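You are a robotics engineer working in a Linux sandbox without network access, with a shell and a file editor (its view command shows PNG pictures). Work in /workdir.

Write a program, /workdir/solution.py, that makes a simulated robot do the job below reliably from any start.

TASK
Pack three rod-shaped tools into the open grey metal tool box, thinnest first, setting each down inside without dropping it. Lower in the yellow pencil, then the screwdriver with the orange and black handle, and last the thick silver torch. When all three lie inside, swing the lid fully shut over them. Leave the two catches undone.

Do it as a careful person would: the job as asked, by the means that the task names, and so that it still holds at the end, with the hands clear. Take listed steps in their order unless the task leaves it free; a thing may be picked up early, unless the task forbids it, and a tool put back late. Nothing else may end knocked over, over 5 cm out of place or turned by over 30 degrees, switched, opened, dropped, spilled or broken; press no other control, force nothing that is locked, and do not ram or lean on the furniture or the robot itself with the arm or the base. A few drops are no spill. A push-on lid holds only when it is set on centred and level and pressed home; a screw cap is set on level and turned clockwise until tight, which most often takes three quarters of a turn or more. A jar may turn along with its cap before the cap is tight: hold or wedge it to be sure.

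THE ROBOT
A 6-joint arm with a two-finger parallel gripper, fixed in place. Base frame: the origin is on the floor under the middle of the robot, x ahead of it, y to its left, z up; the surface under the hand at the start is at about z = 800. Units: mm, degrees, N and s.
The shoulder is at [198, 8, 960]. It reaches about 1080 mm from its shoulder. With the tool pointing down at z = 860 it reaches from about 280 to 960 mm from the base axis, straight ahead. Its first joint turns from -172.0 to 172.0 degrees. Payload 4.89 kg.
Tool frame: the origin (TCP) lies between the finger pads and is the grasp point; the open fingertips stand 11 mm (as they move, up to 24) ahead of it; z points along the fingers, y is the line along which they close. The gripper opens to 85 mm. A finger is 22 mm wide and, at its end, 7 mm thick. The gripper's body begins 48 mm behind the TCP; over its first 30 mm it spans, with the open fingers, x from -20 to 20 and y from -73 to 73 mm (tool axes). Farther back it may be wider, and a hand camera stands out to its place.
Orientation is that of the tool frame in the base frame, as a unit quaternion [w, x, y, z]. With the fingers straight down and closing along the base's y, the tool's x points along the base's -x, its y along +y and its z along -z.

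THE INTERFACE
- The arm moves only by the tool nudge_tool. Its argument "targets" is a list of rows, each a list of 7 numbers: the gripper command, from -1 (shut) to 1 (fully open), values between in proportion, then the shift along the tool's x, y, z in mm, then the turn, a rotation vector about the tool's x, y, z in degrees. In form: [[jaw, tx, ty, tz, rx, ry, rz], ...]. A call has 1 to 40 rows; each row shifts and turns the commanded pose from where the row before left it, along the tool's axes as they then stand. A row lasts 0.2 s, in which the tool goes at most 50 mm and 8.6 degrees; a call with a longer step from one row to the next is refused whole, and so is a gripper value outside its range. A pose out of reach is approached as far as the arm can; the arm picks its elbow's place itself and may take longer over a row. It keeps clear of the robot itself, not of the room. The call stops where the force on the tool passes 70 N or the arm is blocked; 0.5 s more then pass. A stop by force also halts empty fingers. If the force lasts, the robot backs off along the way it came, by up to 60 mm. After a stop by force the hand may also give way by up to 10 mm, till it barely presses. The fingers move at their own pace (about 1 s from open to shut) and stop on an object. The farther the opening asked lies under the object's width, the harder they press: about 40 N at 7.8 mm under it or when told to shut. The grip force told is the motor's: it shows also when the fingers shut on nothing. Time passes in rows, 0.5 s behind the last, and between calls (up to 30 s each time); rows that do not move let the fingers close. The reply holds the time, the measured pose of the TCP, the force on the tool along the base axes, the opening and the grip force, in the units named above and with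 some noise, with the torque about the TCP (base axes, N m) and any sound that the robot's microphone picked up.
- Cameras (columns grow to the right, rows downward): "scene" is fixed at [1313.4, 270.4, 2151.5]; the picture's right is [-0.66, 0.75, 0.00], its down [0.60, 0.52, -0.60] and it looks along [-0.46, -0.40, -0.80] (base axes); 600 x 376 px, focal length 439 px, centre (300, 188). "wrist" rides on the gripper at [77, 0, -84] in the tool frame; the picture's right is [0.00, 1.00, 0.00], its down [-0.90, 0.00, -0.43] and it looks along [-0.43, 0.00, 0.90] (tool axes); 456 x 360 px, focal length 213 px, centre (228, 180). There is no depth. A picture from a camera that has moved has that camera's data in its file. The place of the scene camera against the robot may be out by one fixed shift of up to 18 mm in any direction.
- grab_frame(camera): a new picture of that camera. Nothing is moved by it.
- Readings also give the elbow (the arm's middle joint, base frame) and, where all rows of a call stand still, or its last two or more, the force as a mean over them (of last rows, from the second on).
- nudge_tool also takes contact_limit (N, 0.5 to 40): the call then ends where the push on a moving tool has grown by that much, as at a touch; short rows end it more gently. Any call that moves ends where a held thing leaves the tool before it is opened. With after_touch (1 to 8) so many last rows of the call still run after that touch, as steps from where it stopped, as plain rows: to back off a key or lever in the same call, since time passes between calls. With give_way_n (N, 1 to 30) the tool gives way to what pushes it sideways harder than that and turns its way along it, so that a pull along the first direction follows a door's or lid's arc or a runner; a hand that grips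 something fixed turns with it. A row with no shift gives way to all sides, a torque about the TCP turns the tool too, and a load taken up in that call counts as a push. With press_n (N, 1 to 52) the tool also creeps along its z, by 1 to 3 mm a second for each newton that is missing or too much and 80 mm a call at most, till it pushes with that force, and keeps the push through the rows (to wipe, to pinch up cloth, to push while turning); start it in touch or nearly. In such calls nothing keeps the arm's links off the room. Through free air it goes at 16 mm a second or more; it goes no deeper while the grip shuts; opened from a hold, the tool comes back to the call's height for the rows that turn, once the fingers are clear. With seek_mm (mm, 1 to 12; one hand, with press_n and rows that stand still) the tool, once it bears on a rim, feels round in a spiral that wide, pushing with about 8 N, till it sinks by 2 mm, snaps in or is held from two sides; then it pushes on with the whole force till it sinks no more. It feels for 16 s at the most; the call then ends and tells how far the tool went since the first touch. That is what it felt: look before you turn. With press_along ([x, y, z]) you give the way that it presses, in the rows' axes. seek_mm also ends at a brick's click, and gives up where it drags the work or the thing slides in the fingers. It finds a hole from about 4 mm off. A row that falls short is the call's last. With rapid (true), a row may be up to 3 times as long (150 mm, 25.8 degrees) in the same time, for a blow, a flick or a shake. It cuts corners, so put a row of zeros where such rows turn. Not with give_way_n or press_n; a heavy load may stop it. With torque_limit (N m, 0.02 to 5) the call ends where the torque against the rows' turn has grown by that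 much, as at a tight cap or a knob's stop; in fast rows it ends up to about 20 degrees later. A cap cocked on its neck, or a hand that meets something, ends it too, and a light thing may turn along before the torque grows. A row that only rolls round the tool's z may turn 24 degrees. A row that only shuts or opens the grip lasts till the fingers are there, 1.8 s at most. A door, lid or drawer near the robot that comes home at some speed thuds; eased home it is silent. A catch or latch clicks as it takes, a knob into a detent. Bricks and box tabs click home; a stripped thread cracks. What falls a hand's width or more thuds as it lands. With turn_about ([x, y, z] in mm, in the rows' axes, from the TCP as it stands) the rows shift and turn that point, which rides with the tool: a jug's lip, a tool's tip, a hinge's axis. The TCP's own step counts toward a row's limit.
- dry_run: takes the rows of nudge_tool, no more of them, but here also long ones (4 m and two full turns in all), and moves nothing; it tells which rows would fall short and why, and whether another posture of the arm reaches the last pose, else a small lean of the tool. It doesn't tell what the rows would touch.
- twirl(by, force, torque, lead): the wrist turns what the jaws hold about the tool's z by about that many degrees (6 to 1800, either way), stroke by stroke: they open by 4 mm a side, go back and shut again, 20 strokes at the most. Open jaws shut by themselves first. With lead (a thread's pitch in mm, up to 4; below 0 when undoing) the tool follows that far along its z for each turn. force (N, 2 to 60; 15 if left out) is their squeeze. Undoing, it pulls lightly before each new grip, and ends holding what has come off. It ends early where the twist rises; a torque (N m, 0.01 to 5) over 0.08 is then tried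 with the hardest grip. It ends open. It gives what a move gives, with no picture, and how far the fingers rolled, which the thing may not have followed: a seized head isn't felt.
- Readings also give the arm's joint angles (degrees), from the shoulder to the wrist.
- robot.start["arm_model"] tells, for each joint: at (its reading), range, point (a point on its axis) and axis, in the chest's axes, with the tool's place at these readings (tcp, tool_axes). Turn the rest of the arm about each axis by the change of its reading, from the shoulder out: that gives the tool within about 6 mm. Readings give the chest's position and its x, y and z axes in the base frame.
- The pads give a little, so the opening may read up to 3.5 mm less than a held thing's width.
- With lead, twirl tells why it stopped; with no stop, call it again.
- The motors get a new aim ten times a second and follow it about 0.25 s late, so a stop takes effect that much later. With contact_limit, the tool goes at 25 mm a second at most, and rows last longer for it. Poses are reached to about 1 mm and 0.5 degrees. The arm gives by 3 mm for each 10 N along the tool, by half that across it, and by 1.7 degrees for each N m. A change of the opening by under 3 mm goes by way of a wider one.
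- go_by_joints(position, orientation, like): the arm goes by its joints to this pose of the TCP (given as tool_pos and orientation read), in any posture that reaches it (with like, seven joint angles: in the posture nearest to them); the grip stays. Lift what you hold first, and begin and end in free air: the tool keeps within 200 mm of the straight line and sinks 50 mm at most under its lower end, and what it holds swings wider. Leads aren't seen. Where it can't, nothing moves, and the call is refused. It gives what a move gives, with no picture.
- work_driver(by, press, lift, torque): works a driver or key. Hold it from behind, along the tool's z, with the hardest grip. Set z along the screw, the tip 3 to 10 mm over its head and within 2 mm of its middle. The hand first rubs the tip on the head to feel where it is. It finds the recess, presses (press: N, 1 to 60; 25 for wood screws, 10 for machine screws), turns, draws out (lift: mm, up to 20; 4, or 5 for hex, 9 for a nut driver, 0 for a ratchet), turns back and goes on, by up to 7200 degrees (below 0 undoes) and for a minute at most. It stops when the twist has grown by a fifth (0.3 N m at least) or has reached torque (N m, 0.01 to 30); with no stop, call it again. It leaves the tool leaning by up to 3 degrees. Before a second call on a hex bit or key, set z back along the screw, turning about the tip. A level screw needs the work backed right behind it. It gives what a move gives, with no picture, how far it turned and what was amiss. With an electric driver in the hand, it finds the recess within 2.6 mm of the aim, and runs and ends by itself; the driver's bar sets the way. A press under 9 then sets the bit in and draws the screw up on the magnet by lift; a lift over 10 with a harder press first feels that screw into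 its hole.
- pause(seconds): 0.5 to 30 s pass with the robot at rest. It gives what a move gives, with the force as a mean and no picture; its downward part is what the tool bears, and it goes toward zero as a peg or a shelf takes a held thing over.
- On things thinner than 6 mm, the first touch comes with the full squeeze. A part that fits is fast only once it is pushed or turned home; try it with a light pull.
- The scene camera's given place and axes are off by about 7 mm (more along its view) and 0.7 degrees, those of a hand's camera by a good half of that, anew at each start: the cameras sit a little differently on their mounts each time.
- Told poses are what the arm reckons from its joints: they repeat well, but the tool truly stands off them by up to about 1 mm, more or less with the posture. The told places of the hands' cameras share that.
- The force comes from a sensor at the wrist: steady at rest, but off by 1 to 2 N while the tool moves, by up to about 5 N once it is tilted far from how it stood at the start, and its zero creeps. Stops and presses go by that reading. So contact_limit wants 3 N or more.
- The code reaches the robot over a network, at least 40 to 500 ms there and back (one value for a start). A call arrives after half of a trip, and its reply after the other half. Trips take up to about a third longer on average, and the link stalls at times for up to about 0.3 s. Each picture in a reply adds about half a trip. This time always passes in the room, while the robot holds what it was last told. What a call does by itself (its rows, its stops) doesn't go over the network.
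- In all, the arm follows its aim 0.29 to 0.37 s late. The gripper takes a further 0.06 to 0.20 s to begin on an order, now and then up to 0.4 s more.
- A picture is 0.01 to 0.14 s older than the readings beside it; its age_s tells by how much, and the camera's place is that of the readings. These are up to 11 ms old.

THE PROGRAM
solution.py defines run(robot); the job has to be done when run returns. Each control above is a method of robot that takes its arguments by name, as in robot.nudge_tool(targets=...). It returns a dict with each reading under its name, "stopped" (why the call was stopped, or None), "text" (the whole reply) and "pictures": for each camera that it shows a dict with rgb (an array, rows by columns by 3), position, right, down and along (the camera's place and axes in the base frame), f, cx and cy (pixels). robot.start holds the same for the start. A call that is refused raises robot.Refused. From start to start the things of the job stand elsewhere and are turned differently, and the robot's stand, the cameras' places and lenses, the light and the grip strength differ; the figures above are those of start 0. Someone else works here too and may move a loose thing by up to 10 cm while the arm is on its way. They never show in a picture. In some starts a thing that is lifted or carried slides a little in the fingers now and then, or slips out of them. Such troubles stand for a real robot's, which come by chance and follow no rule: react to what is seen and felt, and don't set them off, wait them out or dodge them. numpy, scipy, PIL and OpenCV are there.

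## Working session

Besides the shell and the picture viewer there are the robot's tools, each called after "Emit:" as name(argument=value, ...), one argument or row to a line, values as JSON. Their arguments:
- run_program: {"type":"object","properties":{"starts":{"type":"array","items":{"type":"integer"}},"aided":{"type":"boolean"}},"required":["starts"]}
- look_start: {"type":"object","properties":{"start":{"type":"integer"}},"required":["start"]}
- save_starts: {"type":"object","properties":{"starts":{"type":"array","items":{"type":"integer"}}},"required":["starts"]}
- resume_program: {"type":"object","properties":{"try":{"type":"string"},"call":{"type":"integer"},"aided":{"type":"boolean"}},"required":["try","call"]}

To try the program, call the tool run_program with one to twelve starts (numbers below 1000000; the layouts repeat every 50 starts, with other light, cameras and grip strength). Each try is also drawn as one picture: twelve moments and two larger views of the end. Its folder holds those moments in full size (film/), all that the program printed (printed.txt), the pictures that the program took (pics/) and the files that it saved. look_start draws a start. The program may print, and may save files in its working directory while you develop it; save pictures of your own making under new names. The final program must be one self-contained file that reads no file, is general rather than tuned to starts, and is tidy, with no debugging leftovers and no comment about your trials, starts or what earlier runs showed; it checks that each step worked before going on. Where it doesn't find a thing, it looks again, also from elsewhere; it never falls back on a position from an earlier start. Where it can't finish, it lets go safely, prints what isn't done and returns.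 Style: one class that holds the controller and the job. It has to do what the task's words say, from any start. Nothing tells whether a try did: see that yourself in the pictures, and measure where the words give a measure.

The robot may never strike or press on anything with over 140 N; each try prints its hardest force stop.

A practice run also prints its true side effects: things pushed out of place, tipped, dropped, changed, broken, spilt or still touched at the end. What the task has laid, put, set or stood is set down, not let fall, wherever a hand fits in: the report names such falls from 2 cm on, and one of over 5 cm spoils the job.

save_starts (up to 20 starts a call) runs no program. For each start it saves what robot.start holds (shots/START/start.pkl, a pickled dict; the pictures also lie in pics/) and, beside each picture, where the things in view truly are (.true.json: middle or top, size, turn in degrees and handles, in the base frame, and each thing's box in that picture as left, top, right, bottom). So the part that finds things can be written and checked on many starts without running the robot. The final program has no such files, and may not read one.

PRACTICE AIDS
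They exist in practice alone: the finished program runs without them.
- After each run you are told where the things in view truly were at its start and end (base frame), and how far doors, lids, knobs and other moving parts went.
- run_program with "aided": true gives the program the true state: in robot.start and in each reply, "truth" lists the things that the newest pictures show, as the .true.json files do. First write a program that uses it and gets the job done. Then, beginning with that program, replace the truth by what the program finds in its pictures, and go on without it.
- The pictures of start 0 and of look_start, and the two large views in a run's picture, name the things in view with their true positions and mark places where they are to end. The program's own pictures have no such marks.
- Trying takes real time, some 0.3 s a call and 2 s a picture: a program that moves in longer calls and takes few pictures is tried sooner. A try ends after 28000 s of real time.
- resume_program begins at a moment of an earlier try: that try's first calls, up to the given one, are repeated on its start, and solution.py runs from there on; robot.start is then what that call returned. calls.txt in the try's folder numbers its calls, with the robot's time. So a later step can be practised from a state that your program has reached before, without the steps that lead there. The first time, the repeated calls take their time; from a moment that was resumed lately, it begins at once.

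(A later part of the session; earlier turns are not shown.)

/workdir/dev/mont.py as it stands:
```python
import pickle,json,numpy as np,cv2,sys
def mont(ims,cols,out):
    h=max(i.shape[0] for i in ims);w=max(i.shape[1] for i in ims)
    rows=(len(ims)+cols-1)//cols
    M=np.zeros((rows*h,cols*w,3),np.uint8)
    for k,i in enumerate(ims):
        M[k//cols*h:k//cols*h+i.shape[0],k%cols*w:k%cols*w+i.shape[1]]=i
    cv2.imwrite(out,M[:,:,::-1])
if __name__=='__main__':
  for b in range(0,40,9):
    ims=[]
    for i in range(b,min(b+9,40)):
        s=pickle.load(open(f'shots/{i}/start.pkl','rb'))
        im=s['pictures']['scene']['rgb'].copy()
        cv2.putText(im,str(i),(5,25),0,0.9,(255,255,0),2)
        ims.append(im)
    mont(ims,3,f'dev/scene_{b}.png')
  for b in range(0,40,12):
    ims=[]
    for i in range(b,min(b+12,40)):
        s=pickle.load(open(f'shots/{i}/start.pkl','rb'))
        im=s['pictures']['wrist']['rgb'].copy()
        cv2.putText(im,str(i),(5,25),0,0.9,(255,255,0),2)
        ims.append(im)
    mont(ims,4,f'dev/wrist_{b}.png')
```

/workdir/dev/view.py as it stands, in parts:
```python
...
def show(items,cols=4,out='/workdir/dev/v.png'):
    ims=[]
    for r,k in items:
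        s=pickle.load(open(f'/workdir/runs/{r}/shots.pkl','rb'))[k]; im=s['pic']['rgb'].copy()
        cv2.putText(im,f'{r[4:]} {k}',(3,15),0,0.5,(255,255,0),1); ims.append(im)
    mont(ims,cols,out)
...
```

```bash
cd /workdir; cat src/e_see.py; cat dev/logged.py; cat dev/build.sh dev/lg.sh dev/ed.py; cat dev/plan_test.py
```

```text
    # ------------------------------------------------------------------ seeing

    def snap(self, camera):
        """Take a picture, with the hand masked out.

        Its colours are kept as logarithms, so that shadows drop out of their differences, and are
        balanced on its darkest parts, which are the robot's own.
        """
        picture = self.robot.grab_frame(camera=camera)["pictures"][camera]
        told = shift(*picture["position"])
        told[:3, :3] = np.transpose([picture[axis] for axis in ("right", "down", "along")])
        logs = np.log(cv2.GaussianBlur(np.float32(picture["rgb"]), (0, 0), 0.6) + 6)
        darkest = (logs[-60:] if camera == "wrist" else logs).reshape(-1, 3)
        darkest = darkest[np.argsort(darkest.max(axis=1))[:len(darkest) // 10]]
        logs -= np.median(darkest - darkest[:, 1:2], axis=0)
        view = SimpleNamespace(told=told, on_hand=camera == "wrist", f=picture["f"], rgb=picture["rgb"], logs=logs,
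                               centre=np.array([picture["cx"], picture["cy"]]) - 0.5)
        if view.on_hand:
            inner, tip = max(self.opening / 2 - 1.5, 0), self.fingertip(self.opening) + 2
            blocks = [((-24, 24), (-60, 60), (-80, -62))]
            for side in (1, -1):
                blocks += [((-13, 13), (side * inner, side * (inner + 12)), (-45, tip)),
                           ((-15, 15), (side * (inner + 3), side * (inner + 38)), (-70, tip - 38))]
            for block in blocks:
                corners = self.project(view, apply(self.pose, grid(*block).T))
                cv2.fillConvexPoly(logs, cv2.convexHull(np.int32(corners)), (np.nan,) * 3)
        return view

    def calibrate(self, views):
        """Find how the hand's camera is shifted on its mount, by the dark pads of the open fingers."""
        image = cv2.GaussianBlur(np.float32(np.max([view.rgb for view in views], axis=0).mean(axis=2)), (0, 0), 1)
        outline = np.vstack([np.linspace((8, 0, 0), (-8, 0, 0), 10), np.linspace((-10.5, 0, -4), (-10.5, 0, -30), 10)])
        outline += self.fingertip(FULL_GAP) * Z
        across = np.outer(FULL_GAP / 2 + np.array([2, 0.4, -0.4]), (1, -1))
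        probes = apply(np.linalg.inv(CAMERA_IN_HAND), outline + across[..., None, None] * Y)

        def cost(*offset):
            seen = probes - np.transpose(offset)[:, None, None, None]
            values = self.sample(image, views[0].centre + views[0].f * seen[..., :2] / seen[..., 2:])
            return -np.mean((values[:, 0] < 60) * np.tanh((values[:, 2] - values[:, 1]) / 60), axis=(1, 2))

        self.mounts[1, :3] = search(cost, grid(*[np.arange(-15, 15.1, 1.5)] * 3).T, (1, 1, 1), keep=16)[0][0]
        self.likely_mounts = self.mounts.copy()

    def camera(self, view, mounts=None):
        """The pose of a view's camera, corrected for how it sits on its mount."""
        mount = (self.mounts if mounts is None else mounts)[int(view.on_hand)]
        offset = shift(*mount[:3])
        offset[:3, :3] = Rotation.from_rotvec(mount[3:], degrees=True).as_matrix()
        return view.told @ offset

    def project(self, view, points, mounts=None):
        camera = self.camera(view, mounts)
        seen = (points - camera[:3, 3]) @ camera[:3, :3]
        return view.centre + view.f * seen[..., :2] / np.maximum(seen[..., 2:], 1)

    @staticmethod
    def sample(image, pixels):
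        """The image's values at pixels (n, ..., 2); NaN outside the picture and on the hand."""
        flat = np.float32(pixels.reshape(len(pixels), -1, 2))
        values = cv2.remap(image, flat, None, cv2.INTER_LINEAR, borderValue=(np.nan,) * 4)
        return values.reshape(pixels.shape[:-1] + image.shape[2:])

    @staticmethod
    def colour(view, name):
        """How much each pixel has of a colour; a good match stands out from its ground by about 1."""
        red, green, blue = cv2.split(view.logs)
        tint = abs(red - blue + 0.04) + 1.5 * abs(red + blue - 2 * green)
        relief = np.minimum(2 * cv2.magnitude(cv2.Sobel(green, -1, 1, 0), cv2.Sobel(green, -1, 0, 1)), 1.2)
        return {"relief": relief,
                "yellow": over(green - blue, -0.1) - 3 * over(red - green, 0.25) - 3 * over(green - red, 0.3),
                "orange": np.clip(3 * (red - green) - 4 * over(blue - green, -0.15) * (red > green), 0, 1.2),
                "pink": np.clip(3 * (red - green), 0, 1),
                "black": -1.2 * blue - 2 * np.minimum(tint, 0.3),
                "steel": 0.5 * green - 2.5 * np.minimum(tint, 0.3) - 4 * over(red - blue, 0.08) + 0.4 * cv2.GaussianBlur(relief, (0, 0), 1),
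                "grey": np.clip(2 - 5 * tint, 0, 1) * (green < 5.3),
                "bench": (np.clip(5 * (blue - red - 0.1) + 4 * over(green, 5.2) * (blue >= red), 0, 1)
                          * np.clip(4 - 10 * (blue - green), 0, 1))}[name]

    def bareness(self, spots):
        """How surely the bench is bare at spots (n, m, 3) on it, from 0 to 1."""
        seen = [self.sample(cv2.erode(self.colour(view, "bench"), None), self.project(view, spots)) for view in self.overview]
        return np.nan_to_num(seen).max(axis=0)

    # The box

    def box_edges(self, angle, spacing=12):
        """Points on the edges of the box and its lid, and their directions, in the box's frame."""
        def outline(x0, x1, y, z):
            return list(itertools.pairwise([(x0, -y, z), (x1, -y, z), (x1, y, z), (x0, y, z), (x0, -y, z)]))

        x, y = BOX_X - WALL, BOX_Y - WALL
        body = outline(-BOX_X, BOX_X, BOX_Y, 0) + outline(-x, x, y, FLOOR) + outline(-x, x, y, BOX_Z - 4)
        body += [((a, b, 0), (a, b, BOX_Z)) for a in (-BOX_X, BOX_X) for b in (-BOX_Y, BOX_Y)]
        lid = outline(0, LID_REACH - 2, y, 1) + outline(0, LID_REACH - 1, y + 1, LID_DEPTH)
        lid += [((a, b, 0), (a, b, LID_DEPTH)) for a in (0, LID_REACH - 1) for b in (-y - 1, y + 1)]
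        lines = np.vstack([body, apply(self.lid_on_box(angle), np.array(lid, float))])
        points = [np.linspace(a, b, int(np.linalg.norm(b - a) / spacing) + 2)[1:-1] for a, b in lines]
        return np.vstack(points), np.repeat(unit(lines[:, 1] - lines[:, 0]), list(map(len, points)), axis=0)

    def edge_matches(self, view, angle, reach):
        """For the edge points in sight: their indices, the best edge within reach pixels of each,
        the direction across that edge, and its strength from 0 to 1."""
        points, directions = self.box_edges(angle)
        points = apply(self.box, points)
        pixels = self.project(view, points)
        across = unit(self.project(view, points + directions @ self.box[:3, :3].T) - pixels)[:, ::-1] * (1, -1)
        steps = np.arange(-reach - 1, reach + 1.1, 0.5)
        strips = pixels[:, None, None] + steps[:, None, None] * across[:, None, None]
        profile = self.sample(view.logs, strips + np.arange(-2, 3)[:, None] * across[:, None, None, ::-1] * (1, -1)).mean(axis=2)
        contrast = np.linalg.norm(profile[:, 4:] - profile[:, :-4], axis=-1)
        walls = self.box_blocks() + self.lid_blocks(angle)
        seen = np.flatnonzero(~self.hidden(self.camera(view)[:3, 3], points, walls) & ~np.isnan(contrast).any(axis=1))
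        contrast, steps = contrast[seen], steps[2:-2]
        peaks = contrast * (contrast == ndimage.maximum_filter1d(contrast, 5, axis=1))
        peaks[:, [0, -1]] = 0
        strength = peaks / (peaks + 0.2)
        best = np.argmax(strength * (1 - 0.4 * (steps / reach) ** 2), axis=1)
        return seen, pixels[seen] + steps[best, None] * across[seen], across[seen], strength[np.arange(len(seen)), best]

    def box_support(self, views, angle):
        """How well the pictures bear out the edges of the box with its lid at that angle, from 0 to 1."""
        strengths = np.concatenate([self.edge_matches(view, angle, 2)[3] for view in views])
        return strengths.sum() / (len(strengths) + 20)

    def fit_box(self, views, reaches, calibrate=False):
        """Move the box's model onto the edges in the pictures; with calibrate, the cameras' mounts too."""
        points = self.box_edges(self.lid_angle)[0]
        for reach in reaches:
            matches = [self.edge_matches(view, self.lid_angle, reach) for view in views]

            def misses(change):
                placed = apply(self.box @ shift(*change[:2]) @ turn(Z, change[2]), points)
                mounts = self.likely_mounts + change[3:].reshape(2, 6) if calibrate else None
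                parts = [0.6 * strength * np.arctan(dot(self.project(view, placed[seen], mounts) - found, across) / (0.3 * reach))
                         for view, (seen, found, across, strength) in zip(views, matches)]
                return np.concatenate(parts + [change / np.r_[80, 80, 20, MOUNT_PLAY.ravel()][:len(change)]])

            start = np.r_[np.zeros(3), (self.mounts - self.likely_mounts).ravel() if calibrate else []]
            change = least_squares(misses, start, max_nfev=10).x
            self.box = self.box @ shift(*change[:2]) @ turn(Z, change[2])
            if calibrate:
                self.mounts = self.likely_mounts + change[3:].reshape(2, 6)

    def find_box(self, views):
        """For each heading, search the bench for a grey body of the box's shape; its edges decide."""
        lid = apply(self.lid_on_box(self.lid_angle), grid((40, 115, 190), (-180, -60, 60, 180), (20,)).T)
        filling = np.vstack([grid((-85, 0, 85), (-185, -62, 62, 185), (15, 115)).T, lid])
        greys = [cv2.GaussianBlur(self.colour(view, "grey"), (0, 0), 2) for view in views]
        x, y = grid(range(-200, 1101, 20), range(-1100, 1101, 20))
        places = shift(x, y, BENCH)[abs(np.hypot(x, y) - 750) < 350]
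        mounts, fits = self.mounts, []
        for yaw in range(0, 360, 15):
            points = apply(places @ turn(Z, yaw), filling)
            grey = np.array([self.sample(image, self.project(view, points)) for view, image in zip(views, greys)])
            grey = np.mean(np.nansum(grey, axis=0) / (np.sum(~np.isnan(grey), axis=0) + 0.3), axis=1)
            self.box, self.mounts = places[grey.argmax()] @ turn(Z, yaw), mounts
            self.fit_box(views, (14, 10))
            self.fit_box(views, (7, 4, 3), calibrate=True)
            fits.append((self.box_support(views, self.lid_angle), self.box, self.mounts))
        _, self.box, self.mounts = max(fits, key=lambda fit: fit[0])

    # The rods

    def rod_match(self, name, view, image, poses):
        """How well a rod at each of the poses explains the picture, from 0 to 1.

        Each part must stand out by its colour from free ground on both sides, and the first part's
        colour must not go on beyond the rod's ends.
        """
        spec = RODS[name]
        eye, heading = self.camera(view)[:3, 3], poses[:, None, :3, 0]

        def cross_sections(along):
            axis = poses[:, None, :3, 3] + along[..., None] * heading
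            side = unit(np.cross(heading, axis - eye))
            radius = np.interp(along, *np.transpose(spec.shape))[..., None]
            blur = np.maximum(1.5 * np.linalg.norm(axis - eye, axis=-1, keepdims=True) / view.f, 1.2)
            across = np.concatenate([over(radius, blur) * (-1, -0.5, 0, 0.5, 1), (radius + blur) * (-1, 1),
                                     (1.3 * radius + 2 * blur) * (-1, 1)], axis=-1)
            bulge = np.sqrt(over(radius ** 2, across ** 2))
            points = axis[:, :, None] + across[..., None] * side[:, :, None] + bulge[..., None] * np.cross(heading, side)[:, :, None]
            return self.sample(image, self.project(view, points))

        def stands_out(values):
            inside = 0.8 * values[..., :5].mean(-1) + 0.2 * values[..., :5].max(-1)
            left, right = values[..., 5::2].mean(-1), values[..., 6::2].mean(-1)
            return np.tanh(1.8 * over(inside - np.maximum(left, right) + 0.25 * abs(left - right), 0))

        match = 1
        for colour, first, last, weight in spec.parts:
            values = cross_sections(np.linspace(first, last, 2 + int((last - first) / 14)))
            part = stands_out(values[..., spec.colours.index(colour)]) * (0.2 + 0.8 * values[..., 5:, -1].mean(-1))
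            match *= (0.03 + np.nan_to_num(part, nan=UNSEEN).mean(axis=1)) ** weight
        for (x, radius), outward in ((spec.shape[0], -1), (spec.shape[-1], 1)):
            facing = over(outward * dot(unit(eye - poses[:, None, :3, 3] - x * heading), heading), 0)
            margin = 2 * radius * np.minimum(facing / np.sqrt(1 - facing ** 2), 3) + (3, 8, 16)
            beyond = stands_out(cross_sections(x + outward * margin)[..., 0])
            match *= 1 - 0.35 * np.nan_to_num(beyond, nan=UNSEEN).mean(axis=1)
        return match

    def rod_image(self, name, view):
        """A picture in the rod's colours and, last, as free ground; NaN where the box would hide the rod.

        Also gives the spot on the bench that each pixel looks at.
        """
        camera = self.camera(view)
        rows, columns = np.indices(view.logs.shape[:2])
        rays = np.dstack([(np.dstack([columns, rows]) - view.centre) / view.f, np.ones(rows.shape)]) @ camera[:3, :3].T
        spots = camera[:3, 3] + rays * ((BENCH + RODS[name].height - camera[2, 3]) / np.minimum(rays[..., 2:], -0.01))
        image = np.dstack([self.colour(view, colour) for colour in (*RODS[name].colours, "bench")])
        image[..., -1] = np.where(self.in_box(spots), self.colour(view, "grey"), image[..., -1])
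        image[self.hidden(camera[:3, 3], spots, self.box_blocks() + self.lid_blocks(self.lid_angle))] = np.nan
        return image, spots

    def in_box(self, points):
        return np.all(abs((points - self.box[:3, 3]) @ self.box[:3, :2]) < (BOX_X, BOX_Y), axis=-1)

    def lying(self, name, x, y, yaw):
        """The poses of a rod that lies at (x, y, yaw), on the bench or on the box's floor."""
        pose = shift(x, y, BENCH + RODS[name].height) @ turn(Z, yaw)
        return shift(0, 0, FLOOR * self.in_box(pose[..., :3, 3])) @ pose

    @staticmethod
    def offset(a, b):
        """How far the ends of a rod at poses a lie from those of one at b."""
        return np.linalg.norm(apply(a - b, np.outer((-80, 80), X)), axis=-1).max(axis=-1)

    def find_rod(self, name, view, expected=None):
        """The likeliest pose of a rod in a picture, and its match. An expected pose gets a head start."""
        image, spots = self.rod_image(name, view)
        main = np.nan_to_num(image[..., 0], nan=np.nanmedian(image[..., 0]))
        size = 2 * int(2.5 * RODS[name].width * view.f / (view.told[2, 3] - BENCH)) + 7
        odds = np.clip(cv2.morphologyEx(main, cv2.MORPH_TOPHAT, np.ones((size, size))) - 0.2, 1e-6, 1).astype(float)
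        odds *= (0.02 + cv2.blur(np.nan_to_num(image[..., -1]), (size, size))) ** 2
        odds *= 1e-9 + (abs(np.hypot(spots[..., 0], spots[..., 1]) - 700) < 500)
        random = np.random.default_rng(0)
        spots = random.choice(spots.reshape(-1, 3), 12000, p=odds.ravel() / odds.sum())
        yaw = random.uniform(0, 360, len(spots))
        _, first, last, _ = RODS[name].parts[0]
        seeds = np.c_[(shift(*spots.T) @ turn(Z, yaw) @ shift(-(first + last) / 2))[:, :2, 3], yaw]
        if expected is not None:
            place = *expected[:2, 3], np.degrees(np.arctan2(expected[1, 0], expected[0, 0]))
            seeds[:2000] = place + random.normal(0, 1, (2000, 3)) * np.linspace(0, (15, 15, 8), 2000)

        def cost(*place):
            poses = self.lying(name, *place)
            doubt = 0 if expected is None else 0.3 * np.tanh(self.offset(poses, expected) / 30)
            return (doubt - 1) * self.rod_match(name, view, image, poses)

        pose = self.lying(name, *search(cost, seeds, (8, 8, 4), keep=48, rounds=12)[0][0])
        return SimpleNamespace(pose=pose, match=self.rod_match(name, view, image, pose[None])[0])


import pickle, time, sys
class Logged:
    def __init__(s, robot):
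        s.r = robot; s.start = robot.start; s.Refused = robot.Refused; s.t = 0; s.n = 0
    def nudge_tool(s, **kw):
        o = s.r.nudge_tool(**kw); s.t = o['time_s']; s.n += 1; s.last = o
        extra = [l for l in o['text'].split('\n') if 'heard' in l]
        who = next(f for f in (sys._getframe(k).f_code.co_name for k in (2, 3, 4)) if f not in ('move', 'travel'))
        s.log(f"  #{s.n} {who} rows{len(kw['targets'])} lim{kw.get('contact_limit')} -> {np.round(o['tool_pos'],1)} F{np.round(o['force'],1)} gap{o['finger_gap']} {(o['stopped'] or '')[:60]} {extra or ''}",
              bool(extra or (o['stopped'] and 'changed by' not in o['stopped'])))
        return o
    def grab_frame(s, **kw):
        s.n += 1; s.frame = s.r.grab_frame(**kw); return s.frame
    def log(s, text, loud=False):
        open('log.txt', 'a').write(f'{s.t:6.1f} {text}\n')
        if loud: print(f'{s.t:.0f} {text}'[:200])

NAMES = {'pencil': 'pencil', 'screwdriver': 'cross screwdriver', 'torch': 'torch'}
class Watched(ToolPacker):
    shots = []; doing = None; truth = {}
    def snap(s, camera):
        v = super().snap(camera); o = s.robot.frame
        s.truth = v.truth = {t['name']: t for t in o.get('truth', [])}; v.k = len(s.shots)
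        tag = '/'.join(sys._getframe(k).f_code.co_name for k in (2, 1))
        s.shots.append(dict(pic=o['pictures'][camera], truth=v.truth, camera=camera, tool=s.pose, joints=s.joints, gap=s.gap, opening=s.opening, tag=tag, doing=s.doing, box=s.box, mounts=s.mounts.copy(), lid=s.lid_angle, rods=dict(s.rods)))
        return v
    def pack(s, name):
        s.doing = name; super().pack(name); s.doing = None
    def boxlog(s, what, views):
        e = ''
        if 'tool box lid' in s.truth:
            L = s.truth['tool box lid']; a = np.degrees(np.arctan2(L['axis'][1], L['axis'][0])) - 90
            a += 0.5 * ((s.truth['tool box']['yaw'] - a + 90) % 180 - 90)
            d = np.linalg.inv(shift(*s.truth['tool box']['centre'][:2], BENCH) @ turn(Z, a)) @ s.box
            e = f"err {d[:2,3].round(1)} {np.degrees(np.arctan2(d[1,0],d[0,0])):.1f} true lid {L['now']}"
        s.robot.log(f'{what} {s.box[:2,3].round(1)} lid {s.lid_angle} support {s.box_support(views[-2:], s.lid_angle):.2f} {e}'); return views
    def seek_box(s): return s.boxlog('seek_box', super().seek_box())
    def check_box(s): return s.boxlog('check_box', super().check_box())
    def find_rod(s, name, view, expected=None):
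        f = super().find_rod(name, view, expected); t = view.truth.get(NAMES[name]); e = ''
        if t: e = f"err {s.offset(f.pose, shift(*t['centre'][:2], f.pose[2,3]) @ turn(Z, t['yaw'])):.0f} z{t['centre'][2]:.0f}"
        s.robot.log(f"find {name} shot{view.k} {sys._getframe(1).f_code.co_name} m{f.match:.2f} {f.pose[:2,3].round()} " + ('' if expected is None else f'off {s.offset(f.pose, expected):.0f} ') + e); return f
    def plan_pick(s, name):
        p = super().plan_pick(name)
        s.robot.log(f'pick {name} ' + (f'{p.grip.round()} {p.place.round()}' if p else 'none')); return p
    def plan_drag(s, name):
        p = super().plan_drag(name)
        if p: s.robot.log(f'DRAG {name} {p.grip.round()} {p.step[:2,3]}', True)
        return p
    def grip(s, name, *a, **k):
        ok = super().grip(name, *a, **k)
        if not ok: s.robot.log(f'PICK FAILED {name}', True)
        return ok
    def lay_in(s, name, *a, **k):
        ok = super().lay_in(name, *a, **k)
        if not ok: s.robot.log(f'LAY FAILED {name}', True)
        return ok
    def set_down(s, *a):
        name = s.load[0]; s.snap('wrist'); t = s.truth.get(NAMES[name])
        if t:
            ex = s.pose @ np.linalg.inv(s.pinch(name, *s.load[1].grip)); d = (np.array(t['centre']) - ex[:3,3]) @ ex[:3,:3]
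            s.robot.log(f"inhand {name} err {d.round()} yaw {(t['yaw'] - np.degrees(np.arctan2(ex[1,0], ex[0,0])) + 90) % 180 - 90:.0f}", np.linalg.norm(d) > 8)
        return super().set_down(*a)
    def plan_placing(s, name, pick):
        p = super().plan_placing(name, pick)
        s.robot.log(f'place ' + (f'{p.place.round()} {p.pose[:3,3].round(1)} settle{p.settle:.0f}' if p else 'none')); return p
    def lid_swings(s):
        w = super().lid_swings()
        s.robot.log(f'swing {w[0][1]} {w[0][2][:,0]}' if w else 'no swing'); return w

def run(robot):
    t0 = time.time()
    try:
        Watched(Logged(robot)).do_job()
    finally:
        pickle.dump(Watched.shots, open('shots.pkl', 'wb')); print(f'real {time.time()-t0:.0f}s')
#!/bin/bash
cd /workdir
case $1 in
 aided) cat src/a_head.py src/b_model.py src/c_plan.py src/d_move.py src/f_job.py dev/aided.py > solution.py;;
 dev) cat src/a_head.py src/b_model.py src/c_plan.py src/d_move.py src/e_see.py src/f_job.py dev/logged.py > solution.py;;
 final) cat src/a_head.py src/b_model.py src/c_plan.py src/d_move.py src/e_see.py src/f_job.py > solution.py;;
esac
python3 -c "import solution"
#!/bin/bash
# lg.sh run t0 t1
grep -v genexpr /workdir/runs/$1/log.txt | awk -v a=$2 -v b=$3 '$1>=a && $1<=b' | sed 's/nudge_tool //; s/the force on the tool changed.*/force/; s/limNone //; s/  */ /g' | cut -c1-130
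def sub(p,*pairs):
    p='/workdir/src/'+p+'.py' if '/' not in p else p
    s=open(p).read()
    for a,b in pairs:
        assert s.count(a)==1,(p,a,s.count(a)); s=s.replace(a,b)
    open(p,'w').write(s)
def block(p,start,end,new):
    p='/workdir/src/'+p+'.py' if '/' not in p else p
    s=open(p).read(); assert s.count(start)==1,(start,s.count(start)); a=s.index(start); b=s.index(end,a+1) if end else len(s)
    open(p,'w').write(s[:a]+new+s[b:])
import sys,time; sys.path.insert(0,'/workdir/dev')
from truth import load
exec(''.join(open(f'/workdir/src/{n}.py').read() for n in ['a_head','b_model','c_plan','d_move','e_see']))
cv2.setNumThreads(1)
def world(i):
    s,t=load(i); P=ToolPacker(SimpleNamespace(start=s,grab_frame=lambda camera:s)); L=t['tool box lid']; ax=np.array(L['axis']); c=t['tool box']['centre']
    yaw=np.degrees(np.arctan2(ax[1],ax[0]))-90
    P.box=shift(c[0],c[1],800)@turn(Z,yaw); P.lid_angle=105; P.rods={}; P.slots={}
    for n,m in [('pencil','pencil'),('screwdriver','cross screwdriver'),('torch','torch')]:
        P.rods[n]=shift(*t[m]['centre'][:2],800+RODS[n].height)@turn(Z,t[m]['yaw'])
    P.joints=np.delete(s['joint angles'],2); P.overview=[P.snap('scene'),P.snap('wrist')]
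    return s,t,P
f=lambda z:','.join(str(int(v)) for v in z)
def one(i):
    s,t,P=world(i); out=f'{i:2d}'; t0=time.time()
    P.reserve_slots(['screwdriver','torch'])
    for n in RODS:
        P.slots.pop(n,None); out+=' |'
        for _ in range(2):
            d=P.plan_drag(n)
            if not d: break
            out+=f' DRAG({f(d.grip[:3])} by {f(d.step[:2,3]@P.box[:2,:2])})'; P.rods[n]=d.step@P.rods[n]; P.joints=P.inverse(d.exit)
        g=P.plan_pick(n); p=None
        if g:
            P.joints=g.route[-1]; p=P.plan_placing(n,g)
            r1=P.passage(g.pose[None],P.hand(RODS[n].width+24),P.obstacles())
        if p:
            P.rods[n]=P.box@shift(*p.place[:2],3+RODS[n].height)@turn(Z,p.place[2]); P.joints=p.route[-1]
            r2=P.passage(p.pose[None],np.vstack([P.hand(RODS[n].width+14),P.rod_balls(n,np.linalg.inv(p.pose)@p.rod)]),P.obstacles())
            sp=P.distance(P.rod_balls(n,P.rods[n]),P.rod_blocks(but=n))
            out+=f' {f(g.grip[:3])}'+(f' r{r1:.0f}' if r1<15 else '')+'>'+(f' L{p.settle:.0f}' if p.settle>2 else '')+(f' r{r2:.0f}' if r2<12 else '')+(f' s{sp:.0f}' if sp<4 else '')
        else: out+=' FAIL'+('p' if g else 'g')
    return out+f' {time.time()-t0:.0f}s'
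if __name__=='__main__':
    from multiprocessing import Pool
    for o in Pool(2).imap(one,map(int,sys.argv[1:]) if len(sys.argv)>1 else range(50)): print(o,flush=True)
```

```bash
cd /workdir; ls runs | tail -20; cat dev/view.py dev/data.py; dev/lg.sh 015_start112 0 400 | tail -40
```

```text
014_start100
014_start101
014_start102
014_start104
014_start107
014_start108
014_start111
014_start113
014_start115
014_start117
014_start123
014_start149
015_start103
015_start105
015_start112
015_start114
015_start120
015_start138
015_start158
015_start173
import pickle,sys,cv2
from mont import mont
def show(items,cols=4,out='/workdir/dev/v.png'):
    ims=[]
    for r,k in items:
        s=pickle.load(open(f'/workdir/runs/{r}/shots.pkl','rb'))[k]; im=s['pic']['rgb'].copy()
        cv2.putText(im,f'{r[4:]} {k}',(3,15),0,0.5,(255,255,0),1); ims.append(im)
    mont(ims,cols,out)
if __name__=='__main__':
    r=sys.argv[1]; show([(r,int(k)) for k in sys.argv[2:]])
from see import *
def load(r):
    """views of a run with the calibrated state"""
    S=shots(r); out=[]; last=S[-1]; good=next((s for s in S if s['doing']),last)
    for k,s in enumerate(S):
        P=packer(); st=s if s['doing'] or k>12 else good
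        P.box=st['box']; P.mounts=st['mounts']; P.lid_angle=st['lid']; out.append((k,s,P))
    return out
def truepose(P,name,t):
    return P.lying(name,*t['centre'][:2],t['yaw'])
NEW=[r for r in RUNS if r>='013']
import re
def finds(r):
    return [(m[1],int(m[2]),m[3]) for m in re.finditer(r'find (\w+) shot(\d+) (\S+)',open(f'/workdir/runs/{r}/log.txt').read())]
 82.3 #21 rows5 lim4 -> [ 285.9 -352.7 823. ] F[0.2 0.1 3.7] gap32.5 
 83.5 #22 rows1 -> [ 285.9 -351.5 823. ] F[0.1 0.1 0.9] gap32.5 
 85.3 #23 rows1 -> [ 285.6 -352.1 823.8] F[0.8 1.5 3.4] gap6.8 
 87.3 #24 rows5 -> [ 284.2 -353.1 858. ] F[ 0.7 0.3 -0.2] gap6.8 
 89.3 #25 rows5 -> [ 278.5 -355. 955.6] F[ 0.5 0. -0.7] gap6.8 
 89.3 place [-22. -96. 120. 3. -0.] [ 351.2 -629.8 829.1] settle0
 93.3 #26 rows11 -> [ 347.3 -647.7 1059.4] F[0.3 0.3 0. ] gap6.8 
 93.3 inhand pencil err [-1. -1. 3.] yaw 0
 104.3 #28 rows21 lim5 -> [ 351.2 -630.4 827. ] F[0.4 0.4 0.8] gap6.8 stopped in row 21: force
 105.5 #29 rows1 -> [ 351.4 -630.5 829. ] F[0.5 0.4 0.4] gap6.8 
 107.1 #30 rows1 -> [ 351.4 -630.5 829.1] F[0.2 0.2 0.4] gap22.0 
 111.3 #31 rows16 -> [ 345.3 -646.4 1061.9] F[ 0. 0. -0.4] gap22.0 
 119.4 #32 rows35 -> [ 448. -583.5 1344.3] F[ 0.1 0.4 -1.7] gap22.0 
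 121.4 #33 rows1 -> [ 448. -583.6 1344.3] F[-0.1 0.4 -1.6] gap85.2 
 128.2 #35 rows26 -> [ 448.3 -592.2 1346.9] F[ 0. 0.3 -1.3] gap85.2 
 128.2 check_box [ 448.4 -649.5] lid 105 support 0.66 err [-1.5 -1.6] 0.1 true lid 105.0
 128.2 find pencil shot11 pack m0.57 [ 352. -625.] off 3 err 4 z807
 135.9 #37 rows26 -> [ 527. -703.3 1013.4] F[ 0.6 0.3 -1.5] gap85.2 
 135.9 find screwdriver shot13 locate m0.27 [ 403. -592.] err 301 z815
 143.2 #40 rows23 -> [ 323.7 -296.7 1408.3] F[ 0.2 0.4 -0.6] gap85.2 
 146.5 #42 rows9 -> [ 456.3 38.3 1408.2] F[-0.3 -0.4 -0.1] gap85.2 
 149.7 #44 rows9 -> [ 260.8 343.6 1407.4] F[ 0.2 -0.6 0.2] gap85.2 
 162.8 #47 rows35 -> [ 526.2 -700.6 1003. ] F[ 0.5 0.6 -1.8] gap85.2 
 162.8 find screwdriver shot19 locate m0.27 [ 333. -657.] err 382 z815
 166.6 #49 rows7 -> [ 488.3 -601.2 984.5] F[ 0.5 0. -0.2] gap85.2 
 166.6 find screwdriver shot20 locate m0.31 [ 397. -595.] err 302 z815
 177.2 #51 rows40 -> [ 162.7 -815.5 1001.7] F[ 0.3 -0.8 -1. ] gap85.2 
 178.6 #52 rows2 -> [ 168.1 -818.7 989.1] F[ 0.3 -0.8 -0.6] gap85.2 
 178.6 find screwdriver shot21 locate m0.59 [ 492. -838.] err 27 z815
 189.2 #54 rows40 -> [ 500.3 -673.8 1120.4] F[ 0.5 0.9 -2.4] gap85.2 
 191.0 #55 rows4 -> [ 546.4 -678.9 982.2] F[ 0.5 0.6 -2.3] gap85.2 
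 191.0 find screwdriver shot22 locate m0.26 [ 537. -655.] err 291 z815
 200.2 #57 rows33 -> [ 710.7 -638.2 1004.5] F[ 0.9 1.6 -2.1] gap85.2 
 200.2 find screwdriver shot23 locate m0.40 [ 557. -1056.] err 314 z815
 204.5 #59 rows10 -> [ 687.1 -638.7 984.8] F[ 0.2 -0.2 0. ] gap85.2 
 204.5 find screwdriver shot24 locate m0.32 [ 665. -345.] err 630 z815
 212.1 #61 rows25 -> [ 169.8 -706.4 982.7] F[0.1 0.3 0.5] gap85.2 
 212.1 find screwdriver shot25 locate m0.28 [ 363. -628.] err 341 z815
 216.7 #63 rows11 -> [ 447.5 -491.5 984.7] F[-0.2 0. 0.6] gap85.2 
 216.7 find screwdriver shot26 locate m0.30 [ 664. -333.] err 642 z815
```

```bash
cd /workdir; dev/lg.sh 015_start173 0 400 | tail -30; echo; dev/lg.sh 015_start114 0 400 | grep -v "^ *[0-9.]* #" | tail -50
```

```text
 2.8 #2 rows10 -> [ 324.6 -296.4 1406.9] F[0.1 0.1 0.4] gap85.2 
 5.5 #4 rows9 -> [ 455.2 40.2 1407.5] F[ 0.1 -0.7 -0.1] gap85.2 
 8.1 #6 rows9 -> [ 259.2 341.8 1408.1] F[ 0.3 -0.8 0.6] gap85.2 
 20.9 #9 rows20 -> [ 698.9 -226.6 1266.7] F[0. 0.1 0.1] gap85.2 
 27.1 #11 rows26 -> [ 612. -344.5 1281.1] F[ 0.9 -0.3 0.3] gap85.2 
 27.1 seek_box [ 663.9 -382.4] lid 105.0 support 0.70 err [-0.4 0.1] 0.0 true lid 105.0
 57.2 #13 rows40 -> [ 639.4 -92.5 1009.5] F[ 0.2 -0.8 -0.3] gap85.2 
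 58.2 #14 rows1 -> [636.5 -99.1 972.8] F[ 0.3 -0.4 0. ] gap85.2 
 58.2 find pencil shot7 locate m0.86 [ 648. -175.] err 2 z804
 58.2 DRAG pencil [62. 7. 41. 1.] [-35. 70.]
 63.5 #16 rows1 -> [636.5 -99.1 972.9] F[ 0.1 -0.5 -0.2] gap32.4 
 72.2 #17 rows40 -> [456.4 -97. 910. ] F[ 0.5 -1.2 0. ] gap32.4 
 75.0 #18 rows10 -> [ 461.5 -142.1 902. ] F[ 0.1 -0.9 0.2] gap32.4 
 78.9 #19 rows7 lim10 -> [ 525.6 -156.7 855.8] F[-0.5 -0.6 -0.2] gap32.4 
 78.9 find pencil shot8 still_there m0.91 [ 647. -175.] off 1 err 3 z804
 82.4 #21 rows5 lim10 -> [ 565.2 -167.5 828.6] F[-1.1 -0.8 -0.2] gap32.4 
 82.4 find pencil shot9 still_there m0.73 [ 713. -225.] off 231 err 161 z804
 85.3 #23 rows7 -> [ 461.7 -142.7 902.3] F[-0.4 -0.7 -0.5] gap32.4 
 85.3 PICK FAILED pencil
 94.3 #24 rows40 -> [ 656.5 -48.8 1003.1] F[0.2 0. 0.8] gap32.4 
 96.5 #25 rows7 -> [636.5 -99.1 972.8] F[ 0.4 -1. -0.3] gap32.4 
 98.2 #26 rows1 -> [636.5 -99.1 972.9] F[ 0.2 -0.8 -0.1] gap85.2 
 98.2 find pencil shot10 locate m0.69 [ 715. -225.] err 161 z804
 98.2 pick pencil none

 33.1 seek_box [ 449.8 -647.8] lid 105.0 support 0.73 err [-3.2 -0.2] 0.1 true lid 105.0
 59.6 find pencil shot7 locate m0.88 [ 268. -332.] err 3 z804
 59.6 pick pencil [3. 0. 0. 1.] [ 17. 94. 119. -1. 0.]
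 74.8 find pencil shot8 still_there m0.83 [ 267. -332.] off 1 err 3 z804
 79.1 find pencil shot9 still_there m0.85 [ 267. -332.] off 1 err 4 z804
 89.2 place [ 16. 92. 308. 0. 0.] [ 539.2 -666.1 828.5] settle0
 98.6 inhand pencil err [-1. 1. 1.] yaw -0
 133.2 check_box [ 449.8 -647.8] lid 105 support 0.72 err [-3.2 -0.2] 0.0 true lid 105.0
 133.2 find pencil shot11 pack m0.69 [ 542. -661.] off 3 err 3 z807
 139.3 find screwdriver shot13 locate m0.93 [ 458. -844.] err 7 z815
 139.3 DRAG screwdriver [-88. -31. -36. 1.] [-140. 0.]
 155.2 find screwdriver shot14 still_there m0.40 [ 447. -849.] off 12 err 19 z815
 159.4 find screwdriver shot15 still_there m0.37 [ 498. -1059.] off 298 err 297 z815
 163.2 PICK FAILED screwdriver
 172.3 find screwdriver shot16 locate m0.92 [ 458. -844.] err 7 z815
 172.3 DRAG screwdriver [-87. -30. -37. 1.] [-140. 0.]
 197.2 PICK FAILED screwdriver
 206.1 find screwdriver shot17 locate m0.91 [ 474. -868.] err 9 z815
 206.1 DRAG screwdriver [-88. -20. -46. 1.] [-175. 35.]
 221.0 find screwdriver shot18 still_there m0.39 [ 411. -880.] off 64 err 71 z815
 224.0 PICK FAILED screwdriver
 231.5 find screwdriver shot19 locate m0.83 [ 474. -868.] err 8 z815
 231.5 pick screwdriver [-80. -20. 45. 0.] [-42. 75. 106. 1. 0.]
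 252.8 LAY FAILED screwdriver
 272.8 check_box [ 449.7 -647.8] lid 105 support 0.71 err [-3.2 -0.3] 0.1 true lid 105.0
 272.8 find screwdriver shot20 pack m0.20 [ 361. -887.] off 0 err 129 z815
 272.8 find screwdriver shot21 pack m0.30 [ 996. -639.] off 837 err 717 z815
 280.3 find screwdriver shot22 locate m0.89 [ 477. -910.] err 7 z815
 285.4 find screwdriver shot23 locate m0.91 [ 476. -910.] err 8 z815
 285.4 pick screwdriver [-80. 24. 46. 0.] [-40. 76. 107. 1. 0.]
 299.1 find screwdriver shot24 still_there m0.85 [ 477. -911.] off 2 err 7 z815
 303.4 find screwdriver shot25 still_there m0.84 [ 478. -912.] off 4 err 6 z815
 310.5 place [ 7. 73. 83. -1. 0.] [ 422.1 -642.4 841. ] settle1
 344.4 LAY FAILED screwdriver
 364.3 check_box [ 449.6 -647.6] lid 105 support 0.72 err [-3.4 -0.4] 0.0 true lid 105.0
 364.3 find screwdriver shot26 pack m0.20 [ 298. -835.] off 0 err 82 z808
 364.3 find screwdriver shot27 pack m0.32 [ 997. -640.] off 883 err 863 z808
 371.2 find screwdriver shot28 locate m0.70 [ 291. -790.] err 2 z808
 371.2 pick screwdriver none
```

```bash
cd /workdir/dev; python3 -c "
from view import show
show([('015_start112',k) for k in (4,13,21,22)]+[('015_start173',k) for k in (7,8,9,10)]+[('015_start114',k) for k in (13,14,15,17)])"; cat rod_eval.py see.py | head -80
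```

```text
from data import *
from multiprocessing import Pool
name=sys.argv[1]
def job(r):
    F=finds(r); out=[]; D=load(r); n=0
    for k,s,P in D:
        t=s['truth'].get(NAMES[name]); kinds=[f[2] for f in F if f[0]==name and f[1]==k]
        anyt=[f[2] for f in F if f[1]==k]
        ex=None
        if 'locate' in kinds: kind='locate'
        elif 'still_there' in kinds:
            kind='hover' if s['tool'][2,3]>860 else 'down'; ex=truepose(P,name,t)@shift(1.5,1.5) if t else s['rods'][name]
        elif k<7: kind='survey'
        elif s['tag'].startswith('view_from') and s['tool'][2,3]>1150 and s['doing']: kind='box'
        elif 'locate' in anyt: kind='other'
        else: continue
        if len(sys.argv)>2 and kind not in sys.argv[2:]: continue
        v=mkview(P,s); f=P.find_rod(name,v,ex)
        T=truepose(P,name,t) if t else None
        err=P.offset(f.pose,T) if t else 999
        if kind=='box': kind='inbox' if t and t['centre'][2]<840 and P.in_box(T[:3,3]) else 'nobox'
        out.append((kind,r[4:],k,round(float(f.match),2),int(err),bool(P.in_box(f.pose[:3,3]))))
    return out
if __name__=='__main__':
    R=sum(Pool(2).map(job,NEW,1),[]); pickle.dump(R,open('rod_res.pkl','wb'))
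    for kind in ['locate','hover','down','inbox','survey','nobox','other']:
        A=[x for x in R if x[0]==kind]
        if not A: continue
        good=[x for x in A if x[4]<20]; bad=sorted([x for x in A if x[4]>=20],key=lambda x:-x[3])
        if good: print(kind,len(good),'/',len(A),'match',np.percentile([x[3] for x in good],[0,10,50,90]).round(2),'err',np.percentile([x[4] for x in good],[50,90,100]))
        if bad: print('   bad',kind,[(x[1][5:],x[2],x[3],x[4],'in'*x[5]) for x in bad[:6]])
import sys,time,pickle,glob; sys.path.insert(0,'/workdir/dev')
exec(''.join(open(f'/workdir/src/{n}.py').read() for n in ['a_head','b_model','c_plan','d_move','e_see']))
from mont import mont
cv2.setNumThreads(1)
NAMES = {'pencil': 'pencil', 'screwdriver': 'cross screwdriver', 'torch': 'torch'}
def packer():
    P=ToolPacker.__new__(ToolPacker); P.mounts=np.zeros((2,6)); P.likely_mounts=np.zeros((2,6)); P.box=None; P.lid_angle=105.; P.rods={}; P.slots={}; P.gap=85; P.load=np.empty((0,4)); return P
def mkview(P,s):
    P.robot=SimpleNamespace(grab_frame=lambda camera:{'pictures':{camera:s['pic']}}); P.pose=s['tool']; P.opening=s['opening']
    v=P.snap(s['camera']); v.rgb=s['pic']['rgb']; return v
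def shots(r): return pickle.load(open(f'/workdir/runs/{r}/shots.pkl','rb'))
def truebox(t):
    L=t['tool box lid']; ax=L['axis']; a=np.degrees(np.arctan2(ax[1],ax[0]))-90
    a+=0.5*((t['tool box']['yaw']-a+90)%180-90)
    return shift(*t['tool box']['centre'][:2],BENCH)@turn(Z,a)
def boxerr(P,T):
    d=np.linalg.inv(T)@P.box; return np.r_[d[:2,3],np.degrees(np.arctan2(d[1,0],d[0,0]))].round(1)
def drawbox(P,v,k=2):
    im=cv2.resize(v.rgb,None,fx=k,fy=k,interpolation=cv2.INTER_CUBIC); m=cv2.resize(np.uint8(np.isnan(v.logs[...,0])),None,fx=k,fy=k); im[m>0,0]=90
    seen,found,across,st=P.edge_matches(v,P.lid_angle,2); px=P.project(v,apply(P.box,P.box_edges(P.lid_angle)[0]))[seen]
    for p,w in zip(px,st): cv2.circle(im,tuple(np.int32(np.round((p+.5)*k-.5))),1,(int(255*(1-w)),int(255*w),0),-1)
    return im
RUNS=sorted(r.split('/')[-2] for r in glob.glob('/workdir/runs/*/shots.pkl'))
def setup(r,fit=True):
    S=shots(r); P=packer(); P.calibrate([mkview(P,s) for s in S[1:4]]); V=[mkview(P,s) for s in S[:7]]
    T=truebox(next(s['truth'] for s in S if 'tool box lid' in s['truth'] and 'tool box' in s['truth']))
    if fit: P.box=T; P.fit_box(V[1:7],(8,5,3,2,2),True)
    return S,P,V,T
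```

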